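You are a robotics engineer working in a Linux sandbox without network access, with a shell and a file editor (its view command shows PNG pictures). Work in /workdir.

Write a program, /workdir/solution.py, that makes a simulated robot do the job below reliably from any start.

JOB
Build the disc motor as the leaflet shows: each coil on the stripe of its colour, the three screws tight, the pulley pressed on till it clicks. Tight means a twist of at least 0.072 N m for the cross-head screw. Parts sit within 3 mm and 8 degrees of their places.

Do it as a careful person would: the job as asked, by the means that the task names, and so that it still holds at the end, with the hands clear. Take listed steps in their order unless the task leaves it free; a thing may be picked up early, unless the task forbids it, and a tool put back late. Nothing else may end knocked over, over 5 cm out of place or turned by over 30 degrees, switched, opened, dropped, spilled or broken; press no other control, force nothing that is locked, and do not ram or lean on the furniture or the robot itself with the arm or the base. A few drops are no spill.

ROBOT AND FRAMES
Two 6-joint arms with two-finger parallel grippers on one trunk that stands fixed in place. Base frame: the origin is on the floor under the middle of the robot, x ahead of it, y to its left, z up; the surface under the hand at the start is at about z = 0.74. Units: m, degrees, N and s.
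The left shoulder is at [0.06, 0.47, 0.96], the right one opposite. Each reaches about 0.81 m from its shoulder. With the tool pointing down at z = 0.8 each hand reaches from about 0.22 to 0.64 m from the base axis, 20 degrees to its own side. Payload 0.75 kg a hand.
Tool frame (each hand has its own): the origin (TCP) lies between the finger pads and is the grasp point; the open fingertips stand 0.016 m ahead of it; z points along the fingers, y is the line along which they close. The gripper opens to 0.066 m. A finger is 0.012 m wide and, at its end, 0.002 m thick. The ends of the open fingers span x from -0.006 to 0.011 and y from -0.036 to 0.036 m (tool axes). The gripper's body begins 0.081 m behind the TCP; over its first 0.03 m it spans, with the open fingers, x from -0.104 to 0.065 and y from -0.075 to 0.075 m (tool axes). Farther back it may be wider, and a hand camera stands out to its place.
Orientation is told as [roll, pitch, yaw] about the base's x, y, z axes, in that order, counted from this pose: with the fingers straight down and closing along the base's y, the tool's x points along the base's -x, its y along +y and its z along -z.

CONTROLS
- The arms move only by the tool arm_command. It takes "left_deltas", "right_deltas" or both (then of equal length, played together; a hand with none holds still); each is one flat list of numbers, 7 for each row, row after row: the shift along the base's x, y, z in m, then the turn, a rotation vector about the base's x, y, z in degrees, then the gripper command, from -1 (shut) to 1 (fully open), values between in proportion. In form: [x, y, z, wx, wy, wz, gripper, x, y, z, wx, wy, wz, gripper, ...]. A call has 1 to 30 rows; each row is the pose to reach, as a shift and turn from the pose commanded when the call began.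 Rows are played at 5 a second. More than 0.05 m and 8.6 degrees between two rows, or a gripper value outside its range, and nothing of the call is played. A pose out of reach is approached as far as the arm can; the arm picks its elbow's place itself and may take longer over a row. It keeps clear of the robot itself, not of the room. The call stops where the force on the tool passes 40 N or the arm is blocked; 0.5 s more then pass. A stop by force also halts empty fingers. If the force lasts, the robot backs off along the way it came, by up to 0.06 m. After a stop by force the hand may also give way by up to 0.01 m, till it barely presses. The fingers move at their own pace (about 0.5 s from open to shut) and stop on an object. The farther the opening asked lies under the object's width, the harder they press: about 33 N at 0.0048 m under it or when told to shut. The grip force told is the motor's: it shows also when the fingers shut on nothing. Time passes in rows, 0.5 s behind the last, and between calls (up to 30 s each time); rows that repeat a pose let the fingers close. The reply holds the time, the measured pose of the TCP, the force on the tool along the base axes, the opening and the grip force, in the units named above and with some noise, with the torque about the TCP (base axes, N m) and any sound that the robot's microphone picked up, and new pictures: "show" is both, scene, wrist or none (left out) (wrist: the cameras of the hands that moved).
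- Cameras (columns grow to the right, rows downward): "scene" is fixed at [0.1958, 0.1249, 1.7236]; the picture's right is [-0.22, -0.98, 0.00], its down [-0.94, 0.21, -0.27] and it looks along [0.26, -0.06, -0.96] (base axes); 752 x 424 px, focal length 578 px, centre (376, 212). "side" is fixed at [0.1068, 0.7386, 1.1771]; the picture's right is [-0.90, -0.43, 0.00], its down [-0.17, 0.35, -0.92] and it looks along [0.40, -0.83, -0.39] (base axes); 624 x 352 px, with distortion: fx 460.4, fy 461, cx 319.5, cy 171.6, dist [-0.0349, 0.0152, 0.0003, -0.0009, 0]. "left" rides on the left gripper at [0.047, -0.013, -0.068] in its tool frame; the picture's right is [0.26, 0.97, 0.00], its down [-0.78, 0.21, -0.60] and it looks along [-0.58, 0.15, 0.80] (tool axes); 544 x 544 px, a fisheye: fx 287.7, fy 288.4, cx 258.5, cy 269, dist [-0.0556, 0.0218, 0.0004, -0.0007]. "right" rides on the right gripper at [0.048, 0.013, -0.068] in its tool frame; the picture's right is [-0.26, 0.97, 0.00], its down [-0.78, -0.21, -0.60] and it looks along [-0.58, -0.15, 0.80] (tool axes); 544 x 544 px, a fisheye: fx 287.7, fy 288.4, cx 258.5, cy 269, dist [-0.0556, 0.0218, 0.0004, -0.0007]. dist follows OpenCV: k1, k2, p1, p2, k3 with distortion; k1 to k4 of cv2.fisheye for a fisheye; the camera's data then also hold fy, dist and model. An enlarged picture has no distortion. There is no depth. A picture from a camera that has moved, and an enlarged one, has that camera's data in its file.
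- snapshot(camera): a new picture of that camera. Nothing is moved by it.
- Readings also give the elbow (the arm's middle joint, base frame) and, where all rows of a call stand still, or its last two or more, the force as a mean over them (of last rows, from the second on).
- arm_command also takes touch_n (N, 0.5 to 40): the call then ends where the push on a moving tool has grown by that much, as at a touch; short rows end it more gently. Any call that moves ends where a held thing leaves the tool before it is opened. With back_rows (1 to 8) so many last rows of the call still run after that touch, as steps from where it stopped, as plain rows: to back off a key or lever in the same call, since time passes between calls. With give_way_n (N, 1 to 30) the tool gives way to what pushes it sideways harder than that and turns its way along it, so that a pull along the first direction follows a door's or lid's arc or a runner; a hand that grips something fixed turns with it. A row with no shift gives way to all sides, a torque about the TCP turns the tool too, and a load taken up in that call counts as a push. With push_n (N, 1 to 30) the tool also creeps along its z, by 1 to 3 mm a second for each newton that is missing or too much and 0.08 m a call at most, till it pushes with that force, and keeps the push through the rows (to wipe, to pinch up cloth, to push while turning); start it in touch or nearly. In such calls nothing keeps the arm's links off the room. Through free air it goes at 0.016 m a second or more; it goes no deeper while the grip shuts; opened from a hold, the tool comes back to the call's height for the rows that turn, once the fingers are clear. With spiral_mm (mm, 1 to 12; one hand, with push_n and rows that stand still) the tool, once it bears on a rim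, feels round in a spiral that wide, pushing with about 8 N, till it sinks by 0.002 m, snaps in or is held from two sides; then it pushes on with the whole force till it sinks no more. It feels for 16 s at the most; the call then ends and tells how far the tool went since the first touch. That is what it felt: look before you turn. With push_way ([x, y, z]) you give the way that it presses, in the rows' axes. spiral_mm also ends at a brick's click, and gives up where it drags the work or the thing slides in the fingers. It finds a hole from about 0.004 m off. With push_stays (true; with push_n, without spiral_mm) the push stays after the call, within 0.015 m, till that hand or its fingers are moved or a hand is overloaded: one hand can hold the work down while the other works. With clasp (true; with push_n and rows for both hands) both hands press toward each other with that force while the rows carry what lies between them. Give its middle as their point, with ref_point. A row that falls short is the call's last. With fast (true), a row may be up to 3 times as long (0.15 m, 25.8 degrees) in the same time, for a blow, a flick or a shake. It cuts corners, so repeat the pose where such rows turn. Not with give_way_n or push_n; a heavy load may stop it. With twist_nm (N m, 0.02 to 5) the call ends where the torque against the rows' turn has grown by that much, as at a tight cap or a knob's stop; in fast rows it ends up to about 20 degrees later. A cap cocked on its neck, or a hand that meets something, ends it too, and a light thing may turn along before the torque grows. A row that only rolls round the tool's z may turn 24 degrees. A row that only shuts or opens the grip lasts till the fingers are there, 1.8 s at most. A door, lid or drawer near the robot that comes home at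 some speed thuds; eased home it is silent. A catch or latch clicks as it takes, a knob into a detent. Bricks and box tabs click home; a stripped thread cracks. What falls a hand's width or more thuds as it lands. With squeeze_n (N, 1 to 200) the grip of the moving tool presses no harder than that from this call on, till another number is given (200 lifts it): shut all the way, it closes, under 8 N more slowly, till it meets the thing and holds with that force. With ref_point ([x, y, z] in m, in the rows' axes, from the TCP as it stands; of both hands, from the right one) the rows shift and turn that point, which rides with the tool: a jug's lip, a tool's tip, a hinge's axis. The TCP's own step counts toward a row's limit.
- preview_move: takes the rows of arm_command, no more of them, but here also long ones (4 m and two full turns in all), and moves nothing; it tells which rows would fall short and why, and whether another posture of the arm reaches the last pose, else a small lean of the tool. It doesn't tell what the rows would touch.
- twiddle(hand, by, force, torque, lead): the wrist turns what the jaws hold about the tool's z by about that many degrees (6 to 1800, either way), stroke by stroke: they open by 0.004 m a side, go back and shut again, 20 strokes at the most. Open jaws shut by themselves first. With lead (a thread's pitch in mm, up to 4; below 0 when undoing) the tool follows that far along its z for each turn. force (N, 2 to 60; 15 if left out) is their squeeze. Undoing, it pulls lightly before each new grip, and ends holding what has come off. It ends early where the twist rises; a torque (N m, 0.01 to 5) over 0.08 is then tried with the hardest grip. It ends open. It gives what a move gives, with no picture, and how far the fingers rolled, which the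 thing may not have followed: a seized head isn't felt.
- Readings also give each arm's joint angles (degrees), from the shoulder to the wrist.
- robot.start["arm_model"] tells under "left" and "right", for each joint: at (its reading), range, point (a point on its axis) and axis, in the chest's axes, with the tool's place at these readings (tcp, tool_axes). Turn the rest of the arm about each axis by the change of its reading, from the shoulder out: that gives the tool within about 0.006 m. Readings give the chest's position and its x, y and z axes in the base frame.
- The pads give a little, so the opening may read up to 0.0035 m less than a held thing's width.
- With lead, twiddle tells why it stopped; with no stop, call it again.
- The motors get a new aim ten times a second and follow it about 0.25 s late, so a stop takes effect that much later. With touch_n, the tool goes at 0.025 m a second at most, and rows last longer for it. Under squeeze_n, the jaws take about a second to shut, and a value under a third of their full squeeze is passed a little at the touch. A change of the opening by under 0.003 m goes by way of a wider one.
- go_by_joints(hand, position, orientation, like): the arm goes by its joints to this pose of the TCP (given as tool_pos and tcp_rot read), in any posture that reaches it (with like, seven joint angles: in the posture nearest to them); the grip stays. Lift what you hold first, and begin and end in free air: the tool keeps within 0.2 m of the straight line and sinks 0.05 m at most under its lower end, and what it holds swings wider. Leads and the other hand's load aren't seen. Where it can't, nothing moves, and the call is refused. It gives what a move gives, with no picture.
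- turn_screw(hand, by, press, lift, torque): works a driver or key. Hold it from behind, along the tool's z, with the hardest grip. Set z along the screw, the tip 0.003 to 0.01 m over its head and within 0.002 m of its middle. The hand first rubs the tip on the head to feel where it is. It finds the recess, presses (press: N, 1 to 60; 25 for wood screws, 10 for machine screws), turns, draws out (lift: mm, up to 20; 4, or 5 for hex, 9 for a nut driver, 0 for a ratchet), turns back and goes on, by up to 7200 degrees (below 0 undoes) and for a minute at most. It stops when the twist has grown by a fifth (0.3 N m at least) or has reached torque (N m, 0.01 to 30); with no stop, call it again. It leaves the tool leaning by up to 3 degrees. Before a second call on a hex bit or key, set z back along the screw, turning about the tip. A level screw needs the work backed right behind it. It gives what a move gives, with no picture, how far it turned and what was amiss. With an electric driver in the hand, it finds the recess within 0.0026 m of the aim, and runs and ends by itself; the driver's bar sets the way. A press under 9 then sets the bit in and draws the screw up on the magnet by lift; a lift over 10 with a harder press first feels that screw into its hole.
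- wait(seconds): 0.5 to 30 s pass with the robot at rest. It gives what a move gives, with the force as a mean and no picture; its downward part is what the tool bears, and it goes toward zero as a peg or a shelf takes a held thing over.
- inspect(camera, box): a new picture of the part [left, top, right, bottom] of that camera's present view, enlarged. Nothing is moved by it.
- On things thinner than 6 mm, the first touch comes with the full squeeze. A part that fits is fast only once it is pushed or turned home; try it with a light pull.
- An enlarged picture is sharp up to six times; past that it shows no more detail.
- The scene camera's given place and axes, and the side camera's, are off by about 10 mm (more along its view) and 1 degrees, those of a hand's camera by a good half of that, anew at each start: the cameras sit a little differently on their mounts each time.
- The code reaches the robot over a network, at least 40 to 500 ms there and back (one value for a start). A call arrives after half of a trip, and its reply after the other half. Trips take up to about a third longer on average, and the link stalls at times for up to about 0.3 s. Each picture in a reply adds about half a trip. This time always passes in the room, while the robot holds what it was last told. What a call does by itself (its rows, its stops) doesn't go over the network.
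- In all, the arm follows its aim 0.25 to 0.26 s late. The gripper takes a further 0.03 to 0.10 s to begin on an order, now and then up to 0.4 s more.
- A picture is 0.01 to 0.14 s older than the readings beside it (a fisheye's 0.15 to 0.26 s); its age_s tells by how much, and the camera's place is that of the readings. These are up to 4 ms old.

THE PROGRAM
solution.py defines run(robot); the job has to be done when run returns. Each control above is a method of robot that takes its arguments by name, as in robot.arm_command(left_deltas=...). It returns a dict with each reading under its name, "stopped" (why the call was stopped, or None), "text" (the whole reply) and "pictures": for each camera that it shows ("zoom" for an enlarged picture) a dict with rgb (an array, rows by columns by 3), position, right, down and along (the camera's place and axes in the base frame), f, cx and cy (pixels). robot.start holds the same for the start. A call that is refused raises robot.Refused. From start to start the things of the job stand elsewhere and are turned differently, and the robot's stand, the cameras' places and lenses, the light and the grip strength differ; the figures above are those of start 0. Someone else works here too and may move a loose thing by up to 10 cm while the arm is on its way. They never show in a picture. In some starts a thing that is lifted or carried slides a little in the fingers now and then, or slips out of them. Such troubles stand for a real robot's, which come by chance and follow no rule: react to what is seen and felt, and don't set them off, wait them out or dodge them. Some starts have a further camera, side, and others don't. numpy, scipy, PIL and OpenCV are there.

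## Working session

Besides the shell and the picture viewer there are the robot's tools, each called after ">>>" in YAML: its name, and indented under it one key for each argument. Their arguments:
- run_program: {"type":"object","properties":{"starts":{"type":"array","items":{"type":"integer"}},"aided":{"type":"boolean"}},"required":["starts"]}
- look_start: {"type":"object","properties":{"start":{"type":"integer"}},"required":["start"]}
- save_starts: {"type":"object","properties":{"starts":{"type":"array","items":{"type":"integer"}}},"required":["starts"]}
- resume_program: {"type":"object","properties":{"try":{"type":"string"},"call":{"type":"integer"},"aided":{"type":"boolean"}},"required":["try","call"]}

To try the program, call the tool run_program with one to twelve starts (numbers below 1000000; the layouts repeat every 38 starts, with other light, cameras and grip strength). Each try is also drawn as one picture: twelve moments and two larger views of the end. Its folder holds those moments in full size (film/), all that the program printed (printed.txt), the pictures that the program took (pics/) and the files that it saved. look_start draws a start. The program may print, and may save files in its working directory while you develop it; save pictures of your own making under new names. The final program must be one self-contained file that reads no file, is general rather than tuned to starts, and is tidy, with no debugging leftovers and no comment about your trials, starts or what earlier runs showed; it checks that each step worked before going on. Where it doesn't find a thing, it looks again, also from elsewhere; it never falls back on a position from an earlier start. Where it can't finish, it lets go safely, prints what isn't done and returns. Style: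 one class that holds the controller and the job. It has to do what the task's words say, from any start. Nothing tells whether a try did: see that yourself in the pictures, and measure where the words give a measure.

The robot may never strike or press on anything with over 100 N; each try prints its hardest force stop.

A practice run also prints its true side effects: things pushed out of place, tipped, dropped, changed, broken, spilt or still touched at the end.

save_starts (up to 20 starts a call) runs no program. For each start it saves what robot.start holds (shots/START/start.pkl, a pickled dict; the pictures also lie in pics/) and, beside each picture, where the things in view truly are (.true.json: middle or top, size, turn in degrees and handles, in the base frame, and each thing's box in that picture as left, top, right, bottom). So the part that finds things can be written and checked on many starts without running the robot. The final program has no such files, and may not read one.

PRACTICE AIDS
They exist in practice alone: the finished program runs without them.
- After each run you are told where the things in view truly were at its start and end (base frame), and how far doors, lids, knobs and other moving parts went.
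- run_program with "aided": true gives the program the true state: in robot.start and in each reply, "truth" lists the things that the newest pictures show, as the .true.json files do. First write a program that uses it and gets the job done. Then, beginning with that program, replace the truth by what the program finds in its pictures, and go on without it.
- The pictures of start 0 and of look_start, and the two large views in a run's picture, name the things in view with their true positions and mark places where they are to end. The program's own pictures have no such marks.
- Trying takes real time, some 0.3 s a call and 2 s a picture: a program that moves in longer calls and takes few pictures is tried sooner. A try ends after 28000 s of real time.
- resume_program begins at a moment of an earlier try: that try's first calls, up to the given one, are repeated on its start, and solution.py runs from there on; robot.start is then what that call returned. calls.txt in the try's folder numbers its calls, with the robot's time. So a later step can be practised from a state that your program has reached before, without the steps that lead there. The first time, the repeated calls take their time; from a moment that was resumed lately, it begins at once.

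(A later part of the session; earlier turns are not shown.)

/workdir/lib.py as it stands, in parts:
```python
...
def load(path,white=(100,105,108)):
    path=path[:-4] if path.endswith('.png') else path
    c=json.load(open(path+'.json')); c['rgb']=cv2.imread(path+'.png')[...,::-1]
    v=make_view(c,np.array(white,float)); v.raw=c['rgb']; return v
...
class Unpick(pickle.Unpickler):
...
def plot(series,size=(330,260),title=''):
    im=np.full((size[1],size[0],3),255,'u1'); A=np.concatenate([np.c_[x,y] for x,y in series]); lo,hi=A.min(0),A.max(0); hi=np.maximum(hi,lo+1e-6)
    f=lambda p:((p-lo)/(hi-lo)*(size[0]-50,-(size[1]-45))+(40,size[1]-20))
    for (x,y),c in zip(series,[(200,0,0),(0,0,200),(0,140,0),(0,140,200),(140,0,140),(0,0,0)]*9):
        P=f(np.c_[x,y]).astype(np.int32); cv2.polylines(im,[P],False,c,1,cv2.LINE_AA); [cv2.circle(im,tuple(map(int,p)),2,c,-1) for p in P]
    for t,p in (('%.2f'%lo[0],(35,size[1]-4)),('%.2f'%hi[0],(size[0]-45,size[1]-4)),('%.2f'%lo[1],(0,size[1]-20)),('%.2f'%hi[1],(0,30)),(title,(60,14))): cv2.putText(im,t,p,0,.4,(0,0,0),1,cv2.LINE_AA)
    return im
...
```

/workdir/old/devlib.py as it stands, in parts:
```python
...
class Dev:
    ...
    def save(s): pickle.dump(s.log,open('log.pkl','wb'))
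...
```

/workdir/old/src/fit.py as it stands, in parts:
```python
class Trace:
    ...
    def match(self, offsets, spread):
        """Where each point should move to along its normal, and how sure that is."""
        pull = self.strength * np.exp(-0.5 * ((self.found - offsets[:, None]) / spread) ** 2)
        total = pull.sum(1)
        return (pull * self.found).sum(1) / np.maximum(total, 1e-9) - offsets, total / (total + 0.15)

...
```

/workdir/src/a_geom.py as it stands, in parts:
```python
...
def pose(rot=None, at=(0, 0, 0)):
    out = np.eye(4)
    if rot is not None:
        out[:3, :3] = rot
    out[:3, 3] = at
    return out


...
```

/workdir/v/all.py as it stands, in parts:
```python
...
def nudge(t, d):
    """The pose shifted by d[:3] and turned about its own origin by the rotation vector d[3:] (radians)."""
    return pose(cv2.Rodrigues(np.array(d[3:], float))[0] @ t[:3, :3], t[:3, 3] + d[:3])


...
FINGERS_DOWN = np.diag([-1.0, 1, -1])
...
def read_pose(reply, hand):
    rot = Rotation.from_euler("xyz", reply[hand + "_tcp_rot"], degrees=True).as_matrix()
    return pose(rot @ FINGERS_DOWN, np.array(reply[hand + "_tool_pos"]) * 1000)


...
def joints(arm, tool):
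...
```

```bash
cd /workdir && cat v/r1.py; cat lib.py | head -80; python3 v/r1.py 035_start67 486 544 | cut -c1-220
```

```text
exec(open('/workdir/lib.py').read())
run=sys.argv[1]; a,b=int(sys.argv[2]),int(sys.argv[3])
L=getrun(run,[1])
for n,name,k,r,aims in L.calls[a-1:b]:
    if name not in('arm_command','go_by_joints'): print(n,name); continue
    h=k.get('hand') or ('left' if 'left_deltas' in k else 'right'); i=h=='left'; arm=L.arms[i]
    q=joints(arm,read_pose(r,h)); T=true_tool(arm,q); nxt=L.calls[n][4][i]
    print(n,'axis',apply(T,UP*16).round(1),'q',np.degrees(q).round(1),'aim',np.degrees(joints(arm,nxt)).round(1),'told',r[h+'_joint angles'],'gap %.1f'%(r[h+'_finger_gap']*1000),r[h+'_wrist_force'])
import os
os.environ.setdefault('OMP_NUM_THREADS','1'); os.environ.setdefault('OPENBLAS_NUM_THREADS','1')
import glob,json,pickle,sys,time
_s=''.join(open(_f).read() for _f in sorted(glob.glob('/workdir/src/[a-y]_*.py'))); open('/workdir/v/all.py','w').write(_s); exec(compile(_s,'/workdir/v/all.py','exec'))
np.set_printoptions(precision=2,suppress=True,linewidth=170)
def load(path,white=(100,105,108)):
    path=path[:-4] if path.endswith('.png') else path
    c=json.load(open(path+'.json')); c['rgb']=cv2.imread(path+'.png')[...,::-1]
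    v=make_view(c,np.array(white,float)); v.raw=c['rgb']; return v
def draw(v,shape,at,img=None,sc=1,gamma=1):
    if img is None: img=cv2.resize(((getattr(v,'raw',v.rgb)[...,::-1]/255.)**gamma*255).astype('u1'),None,fx=sc,fy=sc,interpolation=cv2.INTER_CUBIC)
    t=trace(shape,at,v,3,1500)
    if t:
      for p,s in zip(t.pixels,pulls(t,at,1.)[0].max(1)):
        cv2.circle(img,tuple((((p+.5)*sc-.5)*16).astype(int)),10,(0,255,0) if s>0.3 else (255,0,255),-1,cv2.LINE_AA,4)
    return img
def crop(v,shape,at,size=300,half=None,gamma=.7,centre=None):
    p=project(v,apply(at,shape.ends[:,0])); c=(p.max(0)+p.min(0))/2 if centre is None else project(v,centre); h=half or max(20,(p.max(0)-p.min(0)).max()*.7)
    sc=size/2/h; M=np.array([[sc,0,size/2-c[0]*sc],[0,sc,size/2-c[1]*sc]])
    img=cv2.warpAffine(((getattr(v,'raw',v.rgb)[...,::-1]/255.)**gamma*255).astype('u1'),M,(size,size),flags=cv2.INTER_CUBIC)
    t=trace(shape,at,v,3,500)
    if t:
      for q,s in zip(t.pixels,pulls(t,at,1.)[0].max(1)):
        cv2.circle(img,tuple(((M@np.r_[q,1])*16).astype(int)),9,(0,255,0) if s>0.3 else (255,0,255),-1,cv2.LINE_AA,4)
    return img
def tile(ims,cols,path='/workdir/v/a.png',labels=None):
    ims=[i.copy() for i in ims]
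    for i,l in zip(ims,labels or []): cv2.putText(i,str(l),(3,14),0,.45,(0,255,255),1,cv2.LINE_AA)
    ims+=[np.zeros_like(ims[0])]*(-len(ims)%cols)
    cv2.imwrite(path,np.vstack([np.hstack(ims[i:i+cols]) for i in range(0,len(ims),cols)]))
DEG=np.array([1,1,1,57.296,57.296,57.296])
def bundle(build,p,fixed,groups,searches=(8,5,3,3),firm=firmness(20,10),wd=0.3):
    """groups: list of [views, pose]; fits the dimensions p"""
    names=[k for k in p if k not in fixed]; p=dict(p); n=len(names); poses=[g[1] for g in groups]
    for srch in searches:
        s=build(p); poses=[fit(s,a,g[0],firm,(srch,),600,g[1]).at for a,g in zip(poses,groups)]
        D=[(build({**p,k:p[k]+0.01}).ends-s.ends)/0.01 for k in names]
        N=n+6*len(groups); x=np.zeros(N); T=[]
        for i,(g,a) in enumerate(zip(groups,poses)):
            for v in g[0]:
                t=trace(s,a,v,srch,600)
                if not t: continue
                S=slopes(t,a); J=np.zeros((len(S),N)); J[:,n+6*i:n+6*i+6]=S
                for j,d in enumerate(D): J[:,j]=(((d[t.edge,0]*(1-t.share[:,None])+d[t.edge,1]*t.share[:,None])@a[:3,:3].T)*S[:,:3]).sum(1)
                T.append((t,J))
        for sp in np.geomspace(srch/2,0.8,8):
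            H=np.zeros((N,N)); H[:n,:n]=np.eye(n)*wd; H[n:,n:]=np.kron(np.eye(len(groups)),firm); g=-H@x
            for t,J in T:
                m=t.found-(J@x)[:,None]; pu=t.strength*np.exp(-.5*(m/sp)**2); to=pu.sum(1); W=J.T/(to+.15)/sp**2
                H+=W*to@J; g+=W@(pu*m).sum(1)
            x+=np.linalg.solve(H,g)
        for j,k in enumerate(names): p[k]+=x[j]
        poses=[nudge(a,x[n+6*i:n+6*i+6]) for i,a in enumerate(poses)]
    sd=np.sqrt(np.diag(np.linalg.inv(H)))
    print(' '.join(f'{k}={p[k]:.2f}({sd[j]:.2f})' for j,k in enumerate(names)))
    return p,poses

ALLKINDS={k.name:k for k in KIT}
class Unpick(pickle.Unpickler):
    def persistent_load(self,p): return ALLKINDS[p[1]] if p[0]=='kind' else cv2.imdecode(np.frombuffer(p[1],'u1'),1).astype(np.float32)
def state(run,n):
    run=sorted(glob.glob('/workdir/runs/'+run+'*'),key=len)[0]; d=MotorBuilder.__new__(MotorBuilder); vars(d).update(Unpick(open(run+'/state_%d.pkl'%n,'rb')).load()); [vars(o).update({k:v for k,v in vars(w).items() if k not in ('thing','fast','cross','bitten','turned','run') or k not in vars(o)}) for o,w in zip(sum(d.steps,[]),sum(leaflet_steps(d.stripes),[]))]; d.note=lambda *a:print(*[round(float(x),2) if isinstance(x,(float,np.floating)) else x for x in a]); return d
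def getrun(run,only=None):
    run=sorted(glob.glob('/workdir/runs/'+run+'*'),key=len)[0]; L=Record(**Unpick(open(run+'/log.pkl','rb')).load()); L.dir=run
    files=[f for f in sorted(glob.glob(run+'/pics/*.png'),key=lambda f:int(f.split('/')[-1].split('_')[0])) if '/000_' not in f]
    L.views=[]
    for s,f in zip(L.shots,files[len(files)-len(L.shots):]):
        if only and s['n'] not in only: continue
        v=Record(**s); v.raw=cv2.imread(f)[...,::-1]; v.rgb=cv2.GaussianBlur(v.raw.astype(np.float32),(0,0),.8); v.file=f
        v.arm=[a for a in L.arms if a.hand==s['hand']][0]; L.views.append(v)
    return L
def truth(start):
    T=[]
    for f in sorted(glob.glob(f'/workdir/shots/{start}/pics/*.true.json')):
        J=json.load(open(f))
        for t in (J if isinstance(J,list) else J.get('things',[])):
            if not any(t['name']==u['name'] and t['centre']==u['centre'] for u in T): T.append(t)
    return T
def base_of(start):
    T=truth(start)
486 inspect
487 axis [ 505.3 -197.   842. ] q [ 29.6 -40.4  60.3   4.   66.9 -29.7] aim [ 29.3 -42.1  60.    4.3  66.8 -30. ] told [29.6, 38.3, 0.0, 71.6, 3.9, 66.9, -29.7] gap 15.1 [-7.1, -4.2, -3.4]
488 inspect
489 snapshot
490 axis [ 508.6 -198.9  816.3] q [ 30.2 -37.2  59.5   1.6  65.6 -27.9] aim [ 30.1 -38.5  59.    1.9  65.9 -28.3] told [30.2, 41.6, 0.0, 70.6, 1.5, 65.7, -28.0] gap 15.1 [-8.6, -4.6, -3.0]
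491 axis [ 511.6 -196.3  819.4] q [ 30.3 -37.1  58.7   1.4  65.6 -27.7] aim [ 30.2 -38.6  58.9   1.7  65.7 -28.1] told [30.3, 41.6, 0.0, 70.0, 1.4, 65.7, -27.8] gap 15.1 [7.3, 4.8, -0.4]
492 axis [ 509.9 -197.2  818.5] q [ 30.3 -37.2  59.    1.5  65.8 -27.8] aim [ 30.3 -38.5  58.9   1.6  65.7 -27.9] told [30.3, 41.6, 0.0, 70.2, 1.4, 65.9, -27.7] gap 15.1 [-8.7, -4.9, -2.3]
493 axis [ 509.5 -195.7  819.4] q [ 30.5 -37.1  58.7   1.4  66.1 -27.6] aim [ 30.3 -38.5  58.7   1.6  65.9 -27.9] told [30.5, 41.6, 0.0, 70.0, 1.4, 66.1, -27.6] gap 15.1 [-9.2, -6.1, -1.6]
494 axis [ 508.7 -197.9  814.7] q [ 30.5 -36.6  58.7   1.   66.2 -27.6] aim [ 30.3 -38.2  58.5   1.5  66.2 -27.7] told [30.5, 42.3, 0.0, 69.8, 1.0, 66.3, -27.5] gap 15.1 [-4.9, -3.9, -2.7]
495 axis [ 509.7 -197.7  811.6] q [ 30.6 -35.8  57.9   0.7  66.7 -27.3] aim [ 30.4 -37.2  58.3   1.2  66.3 -27.7] told [30.6, 42.9, 0.0, 69.1, 0.6, 66.7, -27.3] gap 15.1 [-0.1, -1.2, 0.8]
496 axis [ 510.3 -197.5  811.3] q [ 30.7 -35.6  57.6   0.4  66.9 -27.2] aim [ 30.5 -36.6  57.5   0.8  66.7 -27.4] told [30.7, 43.2, 0.0, 68.7, 0.4, 67.0, -27.2] gap 15.1 [-0.9, 0.0, 2.1]
497 axis [ 511.8 -196.4  818.1] q [ 30.7 -35.8  56.6   0.3  68.  -27.1] aim [ 30.6 -37.6  56.7   0.5  68.  -27.3] told [30.7, 43.0, 0.0, 67.8, 0.3, 68.1, -27.1] gap 15.1 [11.3, 6.4, -1.1]
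498 inspect
499 snapshot
500 axis [ 507.  -199.   813.2] q [ 30.7 -35.5  57.    0.4  68.6 -27.1] aim [ 30.6 -37.1  56.6   0.6  68.6 -27.5] told [30.7, 43.3, 0.0, 68.1, 0.4, 68.7, -27.1] gap 15.1 [3.8, 2.7, -1.4]
501 axis [ 510.3 -197.3  814.7] q [ 30.7 -35.5  56.6   0.3  68.2 -27. ] aim [ 30.6 -36.9  56.3   0.5  68.6 -27.2] told [30.7, 43.3, 0.0, 67.8, 0.3, 68.3, -27.1] gap 15.1 [9.8, 4.6, -0.7]
502 axis [ 509.8 -198.   813.3] q [ 30.7 -35.5  56.9   0.2  68.  -27. ] aim [ 30.7 -37.1  56.6   0.4  68.3 -27.1] told [30.7, 43.3, 0.0, 68.1, 0.2, 68.0, -27.0] gap 15.1 [11.2, 6.8, -1.2]
503 axis [ 509.8 -198.8  813.3] q [ 30.8 -35.5  56.9  -0.1  68.1 -26.7] aim [ 30.8 -37.2  56.8   0.3  68.  -27. ] told [30.8, 43.3, 0.0, 68.1, -0.1, 68.1, -26.7] gap 15.1 [-3.6, -1.6, -3.7]
504 axis [ 509.4 -198.7  813.1] q [ 30.9 -35.6  57.1  -0.4  67.9 -26.3] aim [ 30.9 -37.1  56.7  -0.   68.1 -26.8] told [30.9, 43.2, 0.0, 68.2, -0.5, 68.0, -26.4] gap 15.1 [-5.6, -2.9, -2.5]
505 axis [ 509.5 -199.   813.5] q [ 31.  -35.6  57.1  -0.7  67.9 -26.1] aim [ 31.  -37.2  56.9  -0.4  67.9 -26.4] told [31.0, 43.2, 0.0, 68.2, -0.7, 68.1, -26.1] gap 15.1 [-3.0, -2.2, -1.7]
506 axis [ 510.4 -198.4  815.8] q [ 31.1 -35.8  57.   -1.   68.  -25.7] aim [ 31.1 -37.2  56.9  -0.6  68.  -26.1] told [31.1, 43.0, 0.0, 68.2, -1.0, 68.1, -25.8] gap 15.1 [0.2, -0.4, -0.7]
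507 axis [ 510.9 -198.7  811.3] q [ 31.1 -35.   56.5  -1.3  68.2 -25.5] aim [ 31.1 -36.2  56.5  -1.   68.  -25.8] told [31.1, 43.8, 0.0, 67.6, -1.3, 68.3, -25.5] gap 15.1 [-10.9, -6.6, 0.3]
508 axis [ 511.8 -198.5  811.2] q [ 31.1 -34.8  56.2  -1.4  68.3 -25.5] aim [ 31.1 -35.7  56.   -1.2  68.2 -25.5] told [31.1, 44.0, 0.0, 67.3, -1.4, 68.4, -25.5] gap 15.1 [-10.7, -5.9, 2.9]
509 axis [ 512.4 -198.5  814.8] q [ 31.2 -34.9  55.6  -1.5  69.1 -25.4] aim [ 31.1 -36.7  55.3  -1.3  69.3 -25.6] told [31.2, 43.9, 0.0, 66.7, -1.6, 69.2, -25.3] gap 15.1 [13.1, 7.9, -1.9]
510 inspect
511 snapshot
512 axis [ 507.3 -200.   813.4] q [ 31.2 -34.9  55.8  -1.2  70.1 -26.6] aim [ 31.2 -36.4  55.5  -0.8  69.9 -26.8] told [31.2, 43.9, 0.0, 67.1, -1.2, 70.1, -26.6] gap 15.1 [-6.5, -3.6, -1.2]
513 axis [ 512.9 -196.6  820.2] q [ 31.2 -35.   54.6  -1.2  70.3 -26.5] aim [ 31.3 -36.1  55.   -1.1  70.1 -26.7] told [31.2, 43.9, 0.0, 65.7, -1.2, 70.3, -26.5] gap 15.1 [4.3, 3.3, 2.6]
514 axis [ 511.  -197.3  819. ] q [ 31.3 -35.   54.8  -1.3  70.4 -26.3] aim [ 31.3 -36.2  54.9  -1.2  70.3 -26.5] told [31.3, 43.9, 0.0, 66.0, -1.4, 70.5, -26.3] gap 15.1 [-4.7, -2.5, 0.2]
515 axis [ 509.6 -198.8  818. ] q [ 31.3 -34.9  54.9  -1.5  70.7 -26.1] aim [ 31.4 -36.2  54.9  -1.3  70.4 -26.3] told [31.3, 43.9, 0.0, 66.1, -1.5, 70.8, -26.1] gap 15.3 [-11.3, -6.3, -0.1]
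516 axis [ 510.1 -198.6  815.2] q [ 31.4 -34.4  54.5  -1.8  70.9 -25.9] aim [ 31.4 -35.9  54.6  -1.4  70.7 -26.2] told [31.4, 44.5, 0.0, 65.6, -1.9, 71.1, -25.9] gap 15.3 [-9.1, -5.1, -0.9]
517 axis [ 510.8 -198.2  816.3] q [ 31.4 -34.3  54.1  -1.8  71.2 -25.8] aim [ 31.6 -35.6  54.4  -1.8  70.9 -25.9] told [31.4, 44.5, 0.0, 65.3, -1.9, 71.3, -25.7] gap 15.3 [-13.1, -8.3, -0.8]
518 axis [ 509.7 -198.   816.8] q [ 31.6 -34.3  54.1  -2.1  71.5 -25.7] aim [ 31.6 -35.5  54.1  -1.8  71.2 -25.8] told [31.6, 44.5, 0.0, 65.2, -2.1, 71.5, -25.7] gap 15.3 [-13.8, -8.5, -0.6]
519 axis [ 509.4 -198.6  811.2] q [ 31.7 -33.5  53.7  -2.3  71.6 -25.4] aim [ 31.6 -34.6  53.7  -2.   71.5 -25.8] told [31.7, 45.2, 0.0, 65.0, -2.4, 71.6, -25.5] gap 15.3 [-2.8, -2.4, 0.6]
520 axis [ 509.7 -198.6  811. ] q [ 31.8 -33.4  53.5  -2.6  71.8 -25.2] aim [ 31.7 -34.2  53.4  -2.3  71.6 -25.4] told [31.8, 45.4, 0.0, 64.7, -2.7, 71.9, -25.2] gap 15.2 [-0.2, 0.4, 4.9]
521 axis [ 510.  -198.7  811.4] q [ 31.9 -33.4  53.5  -2.9  71.8 -24.9] aim [ 31.8 -34.6  53.1  -2.6  71.8 -25.3] told [31.8, 45.4, 0.0, 64.7, -2.9, 71.9, -25.1] gap 15.2 [-9.4, -7.0, 0.7]
522 axis [ 510.1 -198.8  811.6] q [ 31.8 -33.5  53.6  -2.9  71.7 -25.1] aim [ 31.8 -34.6  53.1  -2.6  71.8 -25.3] told [31.8, 45.4, 0.0, 64.6, -2.9, 71.9, -25.1] gap 21.6 [-8.3, -5.0, -0.1]
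523 axis [ 510.3 -196.7  839.5] q [ 32.1 -34.9  50.7  -3.   76.3 -25.1] aim [ 32.1 -36.9  50.3  -2.8  76.7 -25.2] told [32.1, 43.8, 0.0, 62.0, -3.0, 76.3, -25.2] gap 21.6 [16.9, 11.0, -1.6]
524 axis [ 510.5 -196.9  839.7] q [ 32.1 -35.   50.9  -3.1  76.2 -25.1] aim [ 32.1 -36.9  50.3  -2.8  76.7 -25.2] told [32.1, 43.8, 0.0, 62.0, -3.1, 76.3, -25.2] gap 66.3 [9.7, 5.0, -1.9]
525 inspect
526 axis [ 505.9 -197.7  839.9] q [ 30.6 -38.2  56.6   1.   71.  -27.1] aim [ 30.3 -39.9  56.3   1.5  71.3 -27.5] told [30.6, 40.5, 0.0, 67.8, 1.0, 71.0, -27.2] gap 66.3 [8.0, 5.9, -1.7]
527 inspect
528 axis [ 510.3 -198.3  808.6] q [ 30.1 -35.4  57.7   1.6  66.7 -28.8] aim [ 29.9 -37.1  57.5   2.   66.7 -29. ] told [30.2, 43.5, 0.0, 68.8, 1.5, 66.8, -28.8] gap 30.1 [2.6, 2.3, -2.8]
529 axis [ 510.2 -198.5  808.6] q [ 30.1 -35.4  57.8   1.5  66.5 -28.7] aim [ 29.9 -37.1  57.5   2.   66.7 -29. ] told [30.1, 43.4, 0.0, 69.0, 1.5, 66.6, -28.8] gap 15.4 [10.0, 6.4, 0.7]
530 axis [ 509.4 -199.1  835.9] q [ 30.1 -37.6  56.3   1.5  70.5 -28.7] aim [ 30.1 -39.3  55.6   1.7  70.9 -28.9] told [30.1, 41.2, 0.0, 67.5, 1.4, 70.5, -28.8] gap 15.4 [13.8, 7.3, -1.9]
531 inspect
532 axis [ 506.3 -198.4  842.7] q [ 30.8 -38.4  56.3   0.4  71.5 -28.3] aim [ 30.5 -39.7  55.9   1.1  71.6 -28.7] told [30.8, 40.5, 0.0, 67.4, 0.5, 71.6, -28.4] gap 15.4 [-5.0, -2.6, -2.2]
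533 inspect
534 snapshot
535 axis [ 507.6 -198.1  812.7] q [ 30.6 -35.4  56.9   0.8  68.4 -28.4] aim [ 30.4 -37.1  56.8   1.2  68.3 -28.6] told [30.6, 43.4, 0.0, 68.1, 0.8, 68.5, -28.4] gap 15.4 [-3.4, -2.2, -2.3]
536 axis [ 510.  -197.   815.1] q [ 30.6 -35.4  56.5   0.8  68.5 -28.4] aim [ 30.5 -36.9  56.4   0.9  68.5 -28.5] told [30.6, 43.4, 0.0, 67.6, 0.7, 68.5, -28.4] gap 15.4 [6.2, 4.5, -0.3]
537 axis [ 509.4 -198.2  815.5] q [ 30.6 -35.5  56.5   0.6  68.8 -28.4] aim [ 30.5 -36.9  56.4   0.9  68.5 -28.5] told [30.6, 43.4, 0.0, 67.6, 0.5, 68.9, -28.4] gap 15.4 [-1.2, -1.1, -0.9]
538 axis [ 509.1 -198.6  813.2] q [ 30.6 -35.2  56.5   0.4  68.7 -28.1] aim [ 30.5 -36.6  56.1   0.7  68.8 -28.5] told [30.6, 43.6, 0.0, 67.6, 0.3, 68.9, -28.2] gap 15.4 [-6.1, -4.3, -2.3]
539 axis [ 508.6 -199.   813.6] q [ 30.7 -35.2  56.4   0.1  69.  -27.8] aim [ 30.6 -36.6  56.2   0.5  68.8 -28.2] told [30.7, 43.6, 0.0, 67.5, 0.1, 69.2, -27.8] gap 15.4 [-4.9, -3.2, -0.9]
540 axis [ 511.4 -196.4  816.9] q [ 30.9 -35.1  55.5  -0.   69.2 -27.5] aim [ 30.7 -36.6  55.9   0.2  69.1 -27.9] told [30.8, 43.6, 0.0, 66.8, 0.0, 69.3, -27.6] gap 15.4 [-3.8, -3.0, -1.6]
541 axis [ 510.5 -197.7  816.9] q [ 30.9 -35.2  55.7  -0.2  69.4 -27.5] aim [ 30.8 -36.5  55.7   0.   69.3 -27.6] told [30.8, 43.6, 0.0, 66.8, -0.2, 69.5, -27.6] gap 15.4 [-2.5, -1.8, -1.4]
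542 axis [ 510.  -199.1  808.4] q [ 30.8 -34.2  55.6  -0.4  69.2 -27.4] aim [ 30.8 -35.4  55.3  -0.1  69.5 -27.5] told [30.9, 44.6, 0.0, 66.7, -0.5, 69.4, -27.4] gap 15.4 [7.1, 3.6, 1.9]
543 axis [ 510.5 -199.1  808.4] q [ 30.9 -34.2  55.6  -0.6  69.1 -27.3] aim [ 30.8 -35.   55.2  -0.4  69.3 -27.5] told [30.9, 44.6, 0.0, 66.7, -0.6, 69.2, -27.3] gap 15.4 [-7.6, -3.9, 1.1]
544 axis [ 510.4 -199.3  808.7] q [ 31.  -34.2  55.4  -0.8  69.4 -27.3] aim [ 30.9 -35.6  55.1  -0.6  69.2 -27.3] told [31.0, 44.6, 0.0, 66.7, -0.9, 69.4, -27.3] gap 15.4 [-6.4, -3.5, -0.5]
```

```bash
cd /workdir && cat > v/x1.py <<'EOF'
exec(open('/workdir/lib.py').read())
import re
for run in sorted(glob.glob('/workdir/runs/035_start*')):
    L=Record(**Unpick(open(run+'/log.pkl','rb')).load())
    ns=[int(l.split()[0]) for l in open(run+'/notes.txt') if re.match(r'\d+ t\d+ +settle',l)]
    C={c[0]:c for c in L.calls}
    out={0:[],1:[]}
    for n in ns:
        c=C[n]; k=c[2]; h='left' if 'left_deltas' in k else 'right'; i=int(h=='left'); arm=L.arms[i]
        m=n-1
        while h+'_tool_pos' not in C[m][3]: m-=1
        q0=joints(arm,read_pose(C[m][3],h)); q1=joints(arm,read_pose(c[3],h))
        out[i].append(np.r_[n,np.degrees(q1-q0)])
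    for i in (0,1):
        a=np.array(out[i])
        if len(a)>3: print(run[-10:],i,len(a),'mean',a[:,4:].mean(0),'rms',np.sqrt((a[:,4:]**2).mean(0)))
EOF
python3 v/x1.py; sed -n 1,60p dev.py
```

```text
35_start38 0 281 mean [-0.05 -0.02  0.01] rms [0.15 0.35 0.15]
35_start38 1 25 mean [-0.    0.08  0.07] rms [0.2  0.2  0.18]
35_start39 0 175 mean [-0.    0.09 -0.01] rms [0.12 0.2  0.14]
35_start39 1 6 mean [0.08 0.02 0.03] rms [0.13 0.24 0.18]
35_start40 0 180 mean [ 0.   -0.01 -0.02] rms [0.1  0.22 0.17]
35_start43 0 215 mean [-0.03 -0.05 -0.05] rms [0.16 0.27 0.19]
35_start43 1 23 mean [-0.01 -0.54  0.2 ] rms [0.37 1.16 0.49]
35_start47 0 82 mean [-0.04  0.02  0.02] rms [0.1  0.25 0.13]
35_start47 1 159 mean [-0.03 -0.05 -0.01] rms [0.22 0.22 0.27]
35_start48 0 110 mean [-0.05  0.09 -0.01] rms [0.18 0.3  0.33]
35_start64 0 249 mean [-0.05  0.03  0.02] rms [0.14 0.2  0.15]
35_start64 1 10 mean [-0.01  0.05  0.01] rms [0.16 0.31 0.12]
35_start66 0 201 mean [-0.05  0.06  0.03] rms [0.15 0.2  0.18]
35_start67 0 120 mean [-0.1  -0.09  0.07] rms [0.17 0.29 0.17]
35_start68 0 199 mean [-0.06  0.01  0.06] rms [0.18 0.24 0.2 ]
35_start68 1 85 mean [-0.01 -0.   -0.02] rms [0.11 0.3  0.15]
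35_start69 0 76 mean [ 0.04  0.01 -0.02] rms [0.16 0.2  0.15]
35_start69 1 307 mean [-0.12  0.38  0.18] rms [0.23 0.49 0.33]
35_start70 0 167 mean [-0.06 -0.03 -0.02] rms [0.16 0.23 0.19]
import pickle, time, traceback, sys, copy, os
np.set_printoptions(precision=2, suppress=True, linewidth=200)
DEG = np.array([1, 1, 1, 57.296, 57.296, 57.296])
ALLKINDS = {k.name: k for k in KIT}


class Pick(pickle.Pickler):
    def persistent_id(self, o):
        if isinstance(o, Record) and 'grips' in vars(o) and ALLKINDS.get(o.name) is o: return ('kind', o.name)
        if isinstance(o, np.ndarray) and o.ndim == 3 and o.shape[2] == 3 and o.dtype == np.float32 and o.shape[0] > 100:
            return ('rgb', cv2.imencode('.jpg', o.round().astype('u1'), [1, 95])[1].tobytes())


class Unpick(pickle.Unpickler):
    def persistent_load(self, p):
        return ALLKINDS[p[1]] if p[0] == 'kind' else cv2.imdecode(np.frombuffer(p[1], 'u1'), 1).astype(np.float32)


class Dev(MotorBuilder):
    def __init__(self, robot):
        self.n, self.notes, self.shots, self.calls, self.t = 0, open('notes.txt', 'w'), [], [], 0
        self.pic0 = {k: v for k, v in robot.start.get('pictures', {}).items()}
        if RESUME:
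            self.robot = robot
            vars(self).update(Unpick(open(RESUME, 'rb')).load())
            robot.start['pictures'] = pickle.load(open(RESUME.rsplit('/', 1)[0] + '/pic0.pkl', 'rb'))
            self.pic0 = robot.start['pictures']; self.shots = []; self.calls = []
            self.relink()
        else:
            MotorBuilder.__init__(self, robot)
        pickle.dump(self.pic0, open('pic0.pkl', 'wb'))

    def relink(self):
        for old, new in zip(sum(self.steps, []), sum(leaflet_steps(self.stripes), [])):
            vars(old).update({k: v for k, v in vars(new).items() if k not in ('thing', 'fast', 'cross', 'bitten', 'turned', 'run') or k not in vars(old)})
        fresh = MotorBuilder.__new__(MotorBuilder)
        for k, v in EXTRA.items(): vars(self).setdefault(k, v)

    def note(self, *a):
        print('%d t%.0f' % (self.n, self.t), *[round(float(x), 2) if isinstance(x, (float, np.floating)) else x for x in a], file=self.notes, flush=True)

    def truths(self):
        return [(t['yaw'], t['centre']) for t in self.reply.get('truth', []) if ('head screw' in t['name'] or 'driver' in t['name']) and t['centre'][2] > 0.8]

    def call(self, name, **k):
        try:
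            r = MotorBuilder.call(self, name, **k)
        except self.robot.Refused as e:
            self.note('REFUSED', name, e); raise
        self.n += 1; self.t = r.get('time_s', self.t); self.reply = {a: b for a, b in r.items() if a != 'pictures'}
        self.calls.append((self.n, name, k, self.reply, [a.aim for a in self.arms]))
        odd = [l for l in r['text'].split('\n') if any(w in l for w in ('sound', 'hear', 'click', 'thud', 'crack'))]
        if r.get('stopped') or odd:
            self.note('STOP/SOUND', name, r.get('stopped'), odd)
        return r

    def look(self, arm, *a, **k):
        v = MotorBuilder.look(self, arm, *a, **k)
        v.n = self.n; v.held = arm.held and arm.held.kind.name; v.hold = arm.hold; v.why = sys._getframe(1).f_code.co_name
        self.shots.append({**{k: x for k, x in vars(v).items() if k not in ('rgb', 'arm')}, 'hand': arm.hand}); return v
```

```bash
cd /workdir && cat > v/x2.py <<'EOF'
exec(open('/workdir/lib.py').read())
import re
R=[]
for ri,run in enumerate(sorted(glob.glob('/workdir/runs/035_start*'))):
    L=Record(**Unpick(open(run+'/log.pkl','rb')).load())
    ns=[int(l.split()[0]) for l in open(run+'/notes.txt') if re.match(r'\d+ t\d+ +settle',l)]
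    C={c[0]:c for c in L.calls}
    for n in ns:
        c=C[n]; k=c[2]; h='left' if 'left_deltas' in k else 'right'; i=int(h=='left'); arm=L.arms[i]
        if h+'_tool_pos' not in C[n-1][3] or n+1 not in C: continue
        q0=joints(arm,read_pose(C[n-1][3],h)); q1=joints(arm,read_pose(c[3],h))
        a0=c[4][i]; a1=C[n+1][4][i]
        d=np.array(k[h+'_deltas']).reshape(-1,7)
        lead=nudge(a0,np.r_[d[0,:3]*1000,np.radians(d[0,3:6])])
        R.append(np.r_[ri,n,i,np.degrees(np.r_[q0,q1,joints(arm,a0),joints(arm,lead),joints(arm,a1)]),len(d),(n-1 in ns)])
R=np.array(R); np.save('v/settles.npy',R)
EOF
python3 v/x2.py; cat > v/x3.py <<'EOF'
import numpy as np
np.set_printoptions(precision=2,suppress=True,linewidth=170)
R=np.load('/workdir/v/settles.npy'); q0,q1,a0,ld,a1=[R[:,3+6*k:9+6*k] for k in range(5)]
dq=q1-q0; nxt=np.r_[R[1:,-1]==1,False]&np.r_[R[1:,1]-R[:-1,1]==1,False]
I=np.where(nxt)[0]; I=I[(abs(dq[I])<2).all(1)&(abs(dq[I+1])<2).all(1)]
print(len(I))
for j in (3,4,5):
    y=dq[I+1,j]
    for name,X in (('lag',dq[I][:,[j]]),('lag+big',np.c_[dq[I][:,[j]],(ld-a0)[I+1,:3]]),('lag+big+lagbig',np.c_[dq[I][:,[j]],(ld-a0)[I+1,:3],(ld-a0)[I,:3]]),('daim',(a1-a0)[I+1][:,[j]]),
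        ('all',np.c_[dq[I][:,[j]],(a1-a0)[I+1][:,[j]],(ld-a0)[I+1,:3],dq[I+1,:3]])):
        b=np.linalg.lstsq(X,y,rcond=None)[0]; print(j,name,b,'rms %.3f -> %.3f'%(np.sqrt((y**2).mean()),(y-X@b).std()))
EOF
python3 v/x3.py
```

```text
Traceback (most recent call last):
  File "/workdir/v/x2.py", line 13, in <module>
    d=np.array(k[h+'_deltas']).reshape(-1,7)
               ~^^^^^^^^^^^^^
KeyError: 'right_deltas'
Traceback (most recent call last):
  File "/workdir/v/x3.py", line 3, in <module>
    R=np.load('/workdir/v/settles.npy'); q0,q1,a0,ld,a1=[R[:,3+6*k:9+6*k] for k in range(5)]
FileNotFoundError: [Errno 2] No such file or directory: '/workdir/v/settles.npy'
```

```bash
cd /workdir && sed -i "s/if h+'_tool_pos' not in C\[n-1\]\[3\] or n+1 not in C: continue/if h+'_tool_pos' not in C[n-1][3] or n+1 not in C or c[1]!='arm_command': continue/" v/x2.py && python3 v/x2.py && python3 v/x3.py
```

```text
1458
3 lag [0.39] rms 0.166 -> 0.152
3 lag+big [ 0.31 -0.12 -0.02  0.01] rms 0.166 -> 0.151
3 lag+big+lagbig [ 0.31 -0.03 -0.02  0.01 -0.14 -0.01  0.  ] rms 0.166 -> 0.150
3 daim [0.39] rms 0.166 -> 0.151
3 all [-2.77  3.06  0.13 -0.02 -0.02 -0.9   0.02  0.09] rms 0.166 -> 0.139
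4 lag [0.52] rms 0.280 -> 0.233
4 lag+big [0.56 0.07 0.06 0.09] rms 0.280 -> 0.228
4 lag+big+lagbig [ 0.51  0.05  0.05  0.08  0.01 -0.   -0.09] rms 0.280 -> 0.223
4 daim [0.53] rms 0.280 -> 0.232
4 all [-0.3   0.81  0.11  0.03  0.36 -0.19  0.02 -0.61] rms 0.280 -> 0.153
5 lag [0.44] rms 0.212 -> 0.189
5 lag+big [ 0.41  0.05  0.03 -0.02] rms 0.212 -> 0.188
5 lag+big+lagbig [ 0.41  0.05  0.03 -0.02 -0.01  0.   -0.01] rms 0.212 -> 0.188
5 daim [0.45] rms 0.212 -> 0.189
5 all [-0.73  1.13 -0.25  0.03  0.02  1.03 -0.03 -0.11] rms 0.212 -> 0.176
```

```bash
cd /workdir && cat > v/x4.py <<'EOF'
exec(open('/workdir/lib.py').read())
import re
import matplotlib; matplotlib.use('Agg'); import matplotlib.pyplot as plt
runs=['67','69','38','40']
fig,ax=plt.subplots(len(runs),2,figsize=(18,12))
for ri,s in enumerate(runs):
    L=Record(**Unpick(open('/workdir/runs/035_start%s/log.pkl'%s,'rb')).load())
    C={c[0]:c for c in L.calls}
    i=1 if s=='69' else 0; h=('right','left')[i]; arm=L.arms[i]; out=[]
    for n,c in C.items():
        if c[1]=='go_by_joints' and c[2]['hand']==h:
            for a in ax[ri]: a.axvline(n,c='k',lw=.5)
        if c[1]!='arm_command' or h+'_deltas' not in c[2] or n+1 not in C: continue
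        q=joints(arm,read_pose(c[3],h)); a1=C[n+1][4][i]
        out.append(np.r_[n,np.degrees(q-joints(arm,a1))])
    out=np.array(out); k=np.ones(9)/9
    for j in range(6): ax[ri,j//3].plot(out[:,0],np.convolve(np.clip(out[:,1+j]-(1.3 if j==1 else 0),-1.5,1.5),k,'same'),label='q%d'%(j+1))
    for a in ax[ri]: a.legend(); a.grid(); a.set_title(s); a.set_ylim(-1,1)
plt.tight_layout(); plt.savefig('v/a.png',dpi=80)
EOF
python3 v/x4.py
```

```text
Traceback (most recent call last):
  File "/workdir/v/x4.py", line 3, in <module>
    import matplotlib; matplotlib.use('Agg'); import matplotlib.pyplot as plt
    ^^^^^^^^^^^^^^^^^
ModuleNotFoundError: No module named 'matplotlib'
```

```bash
cd /workdir && cat > v/x4.py <<'EOF'
exec(open('/workdir/lib.py').read())
import re
for ri,s in enumerate(['67','69','38','40']):
    L=Record(**Unpick(open('/workdir/runs/035_start%s/log.pkl'%s,'rb')).load())
    C={c[0]:c for c in L.calls}
    i=1 if s=='69' else 0; h=('right','left')[i]; arm=L.arms[i]; out=[]
    print(s,'takeovers',[n for n,c in C.items() if c[1]=='go_by_joints' and c[2]['hand']==h])
    for n,c in C.items():
        if c[1]!='arm_command' or h+'_deltas' not in c[2] or n+1 not in C: continue
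        q=joints(arm,read_pose(c[3],h)); a1=C[n+1][4][i]
        out.append(np.r_[n,np.degrees(q-joints(arm,a1)),np.degrees(q)])
    out=np.array(out)
    for k in range(0,len(out),40): print(int(out[k,0]),np.median(out[k:k+40,1:7],0),np.median(out[k:k+40,7:],0).round())
EOF
python3 v/x4.py
```

```text
67 takeovers [1]
3 [ 0.01  1.16  0.47  0.01  0.01 -0.03] [ 32. -35.  60.  -0.  60.   7.]
79 [ 0.04  1.22  0.51 -0.01  0.06 -0.01] [ 36. -25.  41.  -2.  63.  38.]
130 [ 0.05  1.33  0.44 -0.05  0.07  0.03] [ 34. -30.  51.  -0.  53.   4.]
211 [ 0.03  1.36  0.3  -0.05  0.09  0.03] [ 32. -22.  37.   2.  62.   3.]
308 [ 0.05  1.25  0.45 -0.16 -0.42  0.17] [ 30. -37.  66.  22.  52. -88.]
360 [ 0.07  1.25  0.39 -0.12 -0.32  0.11] [ 29. -38.  70.  28.  49. -95.]
410 [ 0.06  1.54  0.17 -0.27  0.15  0.28] [ 33. -39.  73.   3.  44.  -9.]
464 [ 0.05  1.47  0.18 -0.33  0.05  0.28] [ 31. -36.  57.   0.  66. -27.]
514 [ 0.08  1.41  0.26 -0.28  0.06  0.22] [ 31. -35.  56.   0.  71. -27.]
573 [ 0.13  1.41  0.05 -0.15  0.13  0.25] [ 13. -52.  74.   1.  73.  30.]
69 takeovers [2, 910]
4 [-0.02  1.26  0.42  0.01  0.05 -0.03] [-46. -30.  53.  -1.  55.   2.]
78 [-0.05  1.2   0.36  0.04  0.12  0.01] [-46. -23.  37.  -3.  77.  78.]
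129 [-0.05  1.34  0.41  0.04  0.14  0.04] [-42. -21.  36.  13.  60.  -3.]
181 [-0.06  1.24  0.41  0.08  0.09 -0.03] [-14. -24.  48.   2.  55. -20.]
228 [-0.06  1.31  0.36  0.11  0.18 -0.  ] [-37. -27.  50.  10.  57. -20.]
281 [-0.03  1.4   0.17  0.08  0.31 -0.02] [-46. -31.  45.   2.  59.   1.]
333 [-0.04  1.47  0.03  0.03  0.43  0.01] [-46. -26.  42.   2.  52.   1.]
473 [-0.03  1.55 -0.19 -0.29  0.57  0.35] [-51. -21.  36.  36.  58. -63.]
520 [-0.03  1.58 -0.26 -0.31  0.55  0.37] [-51. -20.  35.  36.  58. -63.]
567 [-0.02  1.63 -0.31 -0.28  0.58  0.42] [-51. -19.  32.  35.  59. -62.]
614 [ 0.01  1.59 -0.23 -0.23  0.52  0.38] [-51. -19.  32.  35.  59. -62.]
660 [-0.04  1.47 -0.2  -0.09  0.47  0.21] [-48. -25.  39.  20.  61. -62.]
706 [-0.02  1.32  0.02 -0.    0.39 -0.01] [-45. -32.  49.   1.  72. -70.]
750 [-0.03  1.31 -0.01  0.    0.41  0.01] [ -45.  -32.   50.    1.   72. -150.]
795 [-0.02  1.37 -0.2  -0.    0.54 -0.01] [ -45.  -32.   50.    1.   71. -151.]
841 [-0.    1.36 -0.1  -0.03  0.44  0.01] [ -45.  -33.   51.    1.   70. -151.]
886 [-0.01  1.35  0.17 -0.    0.17  0.  ] [ -45.  -33.   52.    1.   70. -150.]
1119 [ 0.01  1.31  0.48  0.02  0.07 -0.09] [-48. -32.  46.   5.  59.  -9.]
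1171 [-0.06  1.24  0.38 -0.06  0.26 -0.08] [-47. -35.  55.   3.  49.  -2.]
38 takeovers [1, 44]
3 [ 0.03  1.3   0.46 -0.03  0.05  0.02] [ 44. -32.  54.   1.  59.  13.]
85 [ 0.01  1.29  0.43 -0.    0.07  0.  ] [ 45. -28.  49.   0.  65. -71.]
162 [ 0.02  1.38  0.37 -0.07  0.2   0.03] [ 40. -28.  50.   3.  52. -13.]
215 [ 0.03  1.28  0.44 -0.06  0.18  0.07] [ 39. -30.  51.   6.  55. -23.]
278 [ 0.04  1.11  0.51 -0.04  0.08  0.06] [ 43. -34.  57.  -3.  61.  21.]
422 [ 0.05  1.12  0.48 -0.04  0.02  0.1 ] [ 43. -40.  59.  -0.  56.   0.]
474 [ 0.03  1.26  0.55 -0.06  0.07  0.02] [ 40. -31.  50.  -2.  55.  14.]
526 [ 0.07  1.26  0.54 -0.18  0.12  0.06] [ 31. -25.  42.  33.  59. -73.]
577 [ 0.09  1.23  0.58 -0.01 -0.02  0.01] [ 31. -25.  41.  33.  59. -73.]
626 [ 0.07  1.2   0.65 -0.06 -0.06 -0.01] [ 50. -22.  31.   1.  75. -73.]
673 [ 0.05  1.18  0.68 -0.02 -0.03 -0.02] [  50.  -23.   32.    1.   74. -128.]
718 [ 0.03  0.1   1.83 -0.06 -0.67  0.04] [  49.  -12.   10.    1.   85. -151.]
762 [ 0.02  1.02  0.68 -0.03 -0.11 -0.01] [  42.  -37.   60.    1.   62. -139.]
809 [ 0.04  1.05  0.61 -0.07 -0.05  0.04] [  42.  -37.   60.    0.   62. -151.]
854 [ 0.02  1.04  0.58 -0.09 -0.06 -0.  ] [  42.  -38.   62.    1.   60. -151.]
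903 [-0.04  1.27  0.76 -0.17  0.11 -0.07] [ 31. -31.  40.  31.  58. -56.]
951 [-0.03  1.04  0.57 -0.06  0.07 -0.16] [ 50. -43.  67.  -8.  51.  16.]
1004 [-0.03  0.89  0.58 -0.15 -0.1  -0.04] [  25.  -40.   70.   11.   92. -163.]
1053 [-0.02  1.14  0.54  0.05  0.17 -0.07] [ 43. -37.  60.   1.  46.   2.]
1104 [-0.06  1.14  0.43  0.03  0.31 -0.08] [ 43. -34.  48.   2.  65.  -0.]
40 takeovers [1]
3 [-0.    1.2   0.42  0.01 -0.01 -0.  ] [ 36. -37.  64.  -2.  63.  28.]
79 [-0.    1.22  0.46 -0.01  0.02  0.01] [ 36. -38.  68.  -6.  48.   4.]
158 [ 0.02  1.23  0.52  0.03 -0.12  0.04] [ 40. -33.  59. -15.  58.  54.]
222 [-0.04  1.07  0.7  -0.02 -0.13  0.02] [ 38. -45.  76.  -1.  49. -13.]
289 [-0.01  1.11  0.54  0.01 -0.14 -0.04] [ 34. -39.  69.  -0.  68.   1.]
340 [-0.03  1.04  0.56 -0.02 -0.08 -0.02] [ 44. -39.  58.  -3.  69. -35.]
394 [-0.02  1.24  0.65  0.01 -0.19 -0.02] [ 32. -29.  43.  -2.  74.  -3.]
443 [ 0.02  1.19  0.61  0.01 -0.16 -0.02] [  32.  -29.   43.   -2.   74. -127.]
489 [ 0.06  1.2   0.58  0.04 -0.05 -0.1 ] [  32.  -30.   47.   -1.   70. -150.]
537 [-0.    1.13  0.51  0.01 -0.1  -0.02] [  42.  -36.   57.   -2.   71. -149.]
585 [ 0.05  1.04  0.57  0.   -0.19 -0.05] [  43.  -37.   60.   -2.   67. -118.]
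633 [-0.    1.    0.58 -0.   -0.18 -0.03] [  32.  -48.   79.   -2.   61. -126.]
680 [-0.03  0.99  0.5   0.03 -0.2  -0.08] [  32.  -49.   81.   -1.   58. -137.]
728 [-0.    1.06  0.68 -0.03 -0.14  0.01] [ 39. -54.  78.  -3.  46.  -2.]
784 [-0.07  0.81  0.58  0.03 -0.16 -0.11] [ 33. -66.  97.  -4.  38.   1.]
832 [-0.07  1.06  0.53 -0.08 -0.05  0.04] [ 35. -38.  57.  -1.  76.  47.]
```

```bash
cd /workdir && sed -n 300,303p runs/035_start69/calls.txt | cut -c1-400; grep -n -A8 "^def nudge\|^def offset" src/a_geom.py; cat > v/x5.py <<'EOF'
exec(open('/workdir/lib.py').read())
def euler_round(T,da,dp):
    e=Rotation.from_matrix(T[:3,:3]@FINGERS_DOWN).as_euler('xyz',degrees=True)
    return pose(Rotation.from_euler('xyz',e.round(da),degrees=True).as_matrix()@FINGERS_DOWN,T[:3,3].round(dp))
for s in ['67','69','40']:
    L=Record(**Unpick(open('/workdir/runs/035_start%s/log.pkl'%s,'rb')).load())
    C={c[0]:c for c in L.calls}
    i=1 if s=='69' else 0; h=('right','left')[i]; arm=L.arms[i]
    for name in ('plain','d1','d2','s1'):
        out=[]; aim=None
        for n,c in C.items():
            if c[1]=='go_by_joints' and c[2]['hand']==h: aim=C[n+1][4][i].copy()
            if c[1]!='arm_command' or h+'_deltas' not in c[2] or n+1 not in C: continue
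            d=np.array(c[2][h+'_deltas']).reshape(-1,7)[-1]
            w=d[3:6].round({'d1':1,'d2':2}.get(name,9))
            if name=='s1': aim=euler_round(aim,1,1)
            aim=nudge(aim,np.r_[d[:3]*1000,np.radians(w)])
            out.append(np.degrees(joints(arm,read_pose(c[3],h))-joints(arm,aim)))
        out=np.array(out); M=np.array([np.median(out[k:k+30],0) for k in range(0,len(out),30)])
        print(s,name,np.sqrt((M[:,3:]**2).mean(0)))
EOF
python3 v/x5.py
```

```text
300 655.4 s arm_command
301 655.6 s inspect
302 657.0 s snapshot
303 659.1 s arm_command
58:def nudge(t, d):
59-    """The pose shifted by d[:3] and turned about its own origin by the rotation vector d[3:] (radians)."""
60-    return pose(cv2.Rodrigues(np.array(d[3:], float))[0] @ t[:3, :3], t[:3, 3] + d[:3])
61-
62-
63:def offset(a, b):
64-    """The six numbers d for which nudge(b, d) is a."""
65-    return np.r_[a[:3, 3] - b[:3, 3], Rotation.from_matrix(a[:3, :3] @ b[:3, :3].T).as_rotvec()]
66-
67-
68-def angle(a, b):
69-    return math.degrees(math.acos(np.clip(unit(a) @ unit(b), -1, 1)))
70-
71-
67 plain [0.18 0.19 0.17]
67 d1 [0.39 0.34 0.42]
67 d2 [0.14 0.15 0.23]
67 s1 [0.22 0.3  0.45]
69 plain [0.14 0.39 0.19]
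69 d1 [0.45 0.56 0.7 ]
69 d2 [0.14 0.37 0.16]
69 s1 [0.72 1.08 1.22]
40 plain [0.03 0.14 0.04]
40 d1 [0.52 0.93 0.37]
40 d2 [0.03 0.14 0.07]
40 s1 [0.33 0.71 0.42]
```

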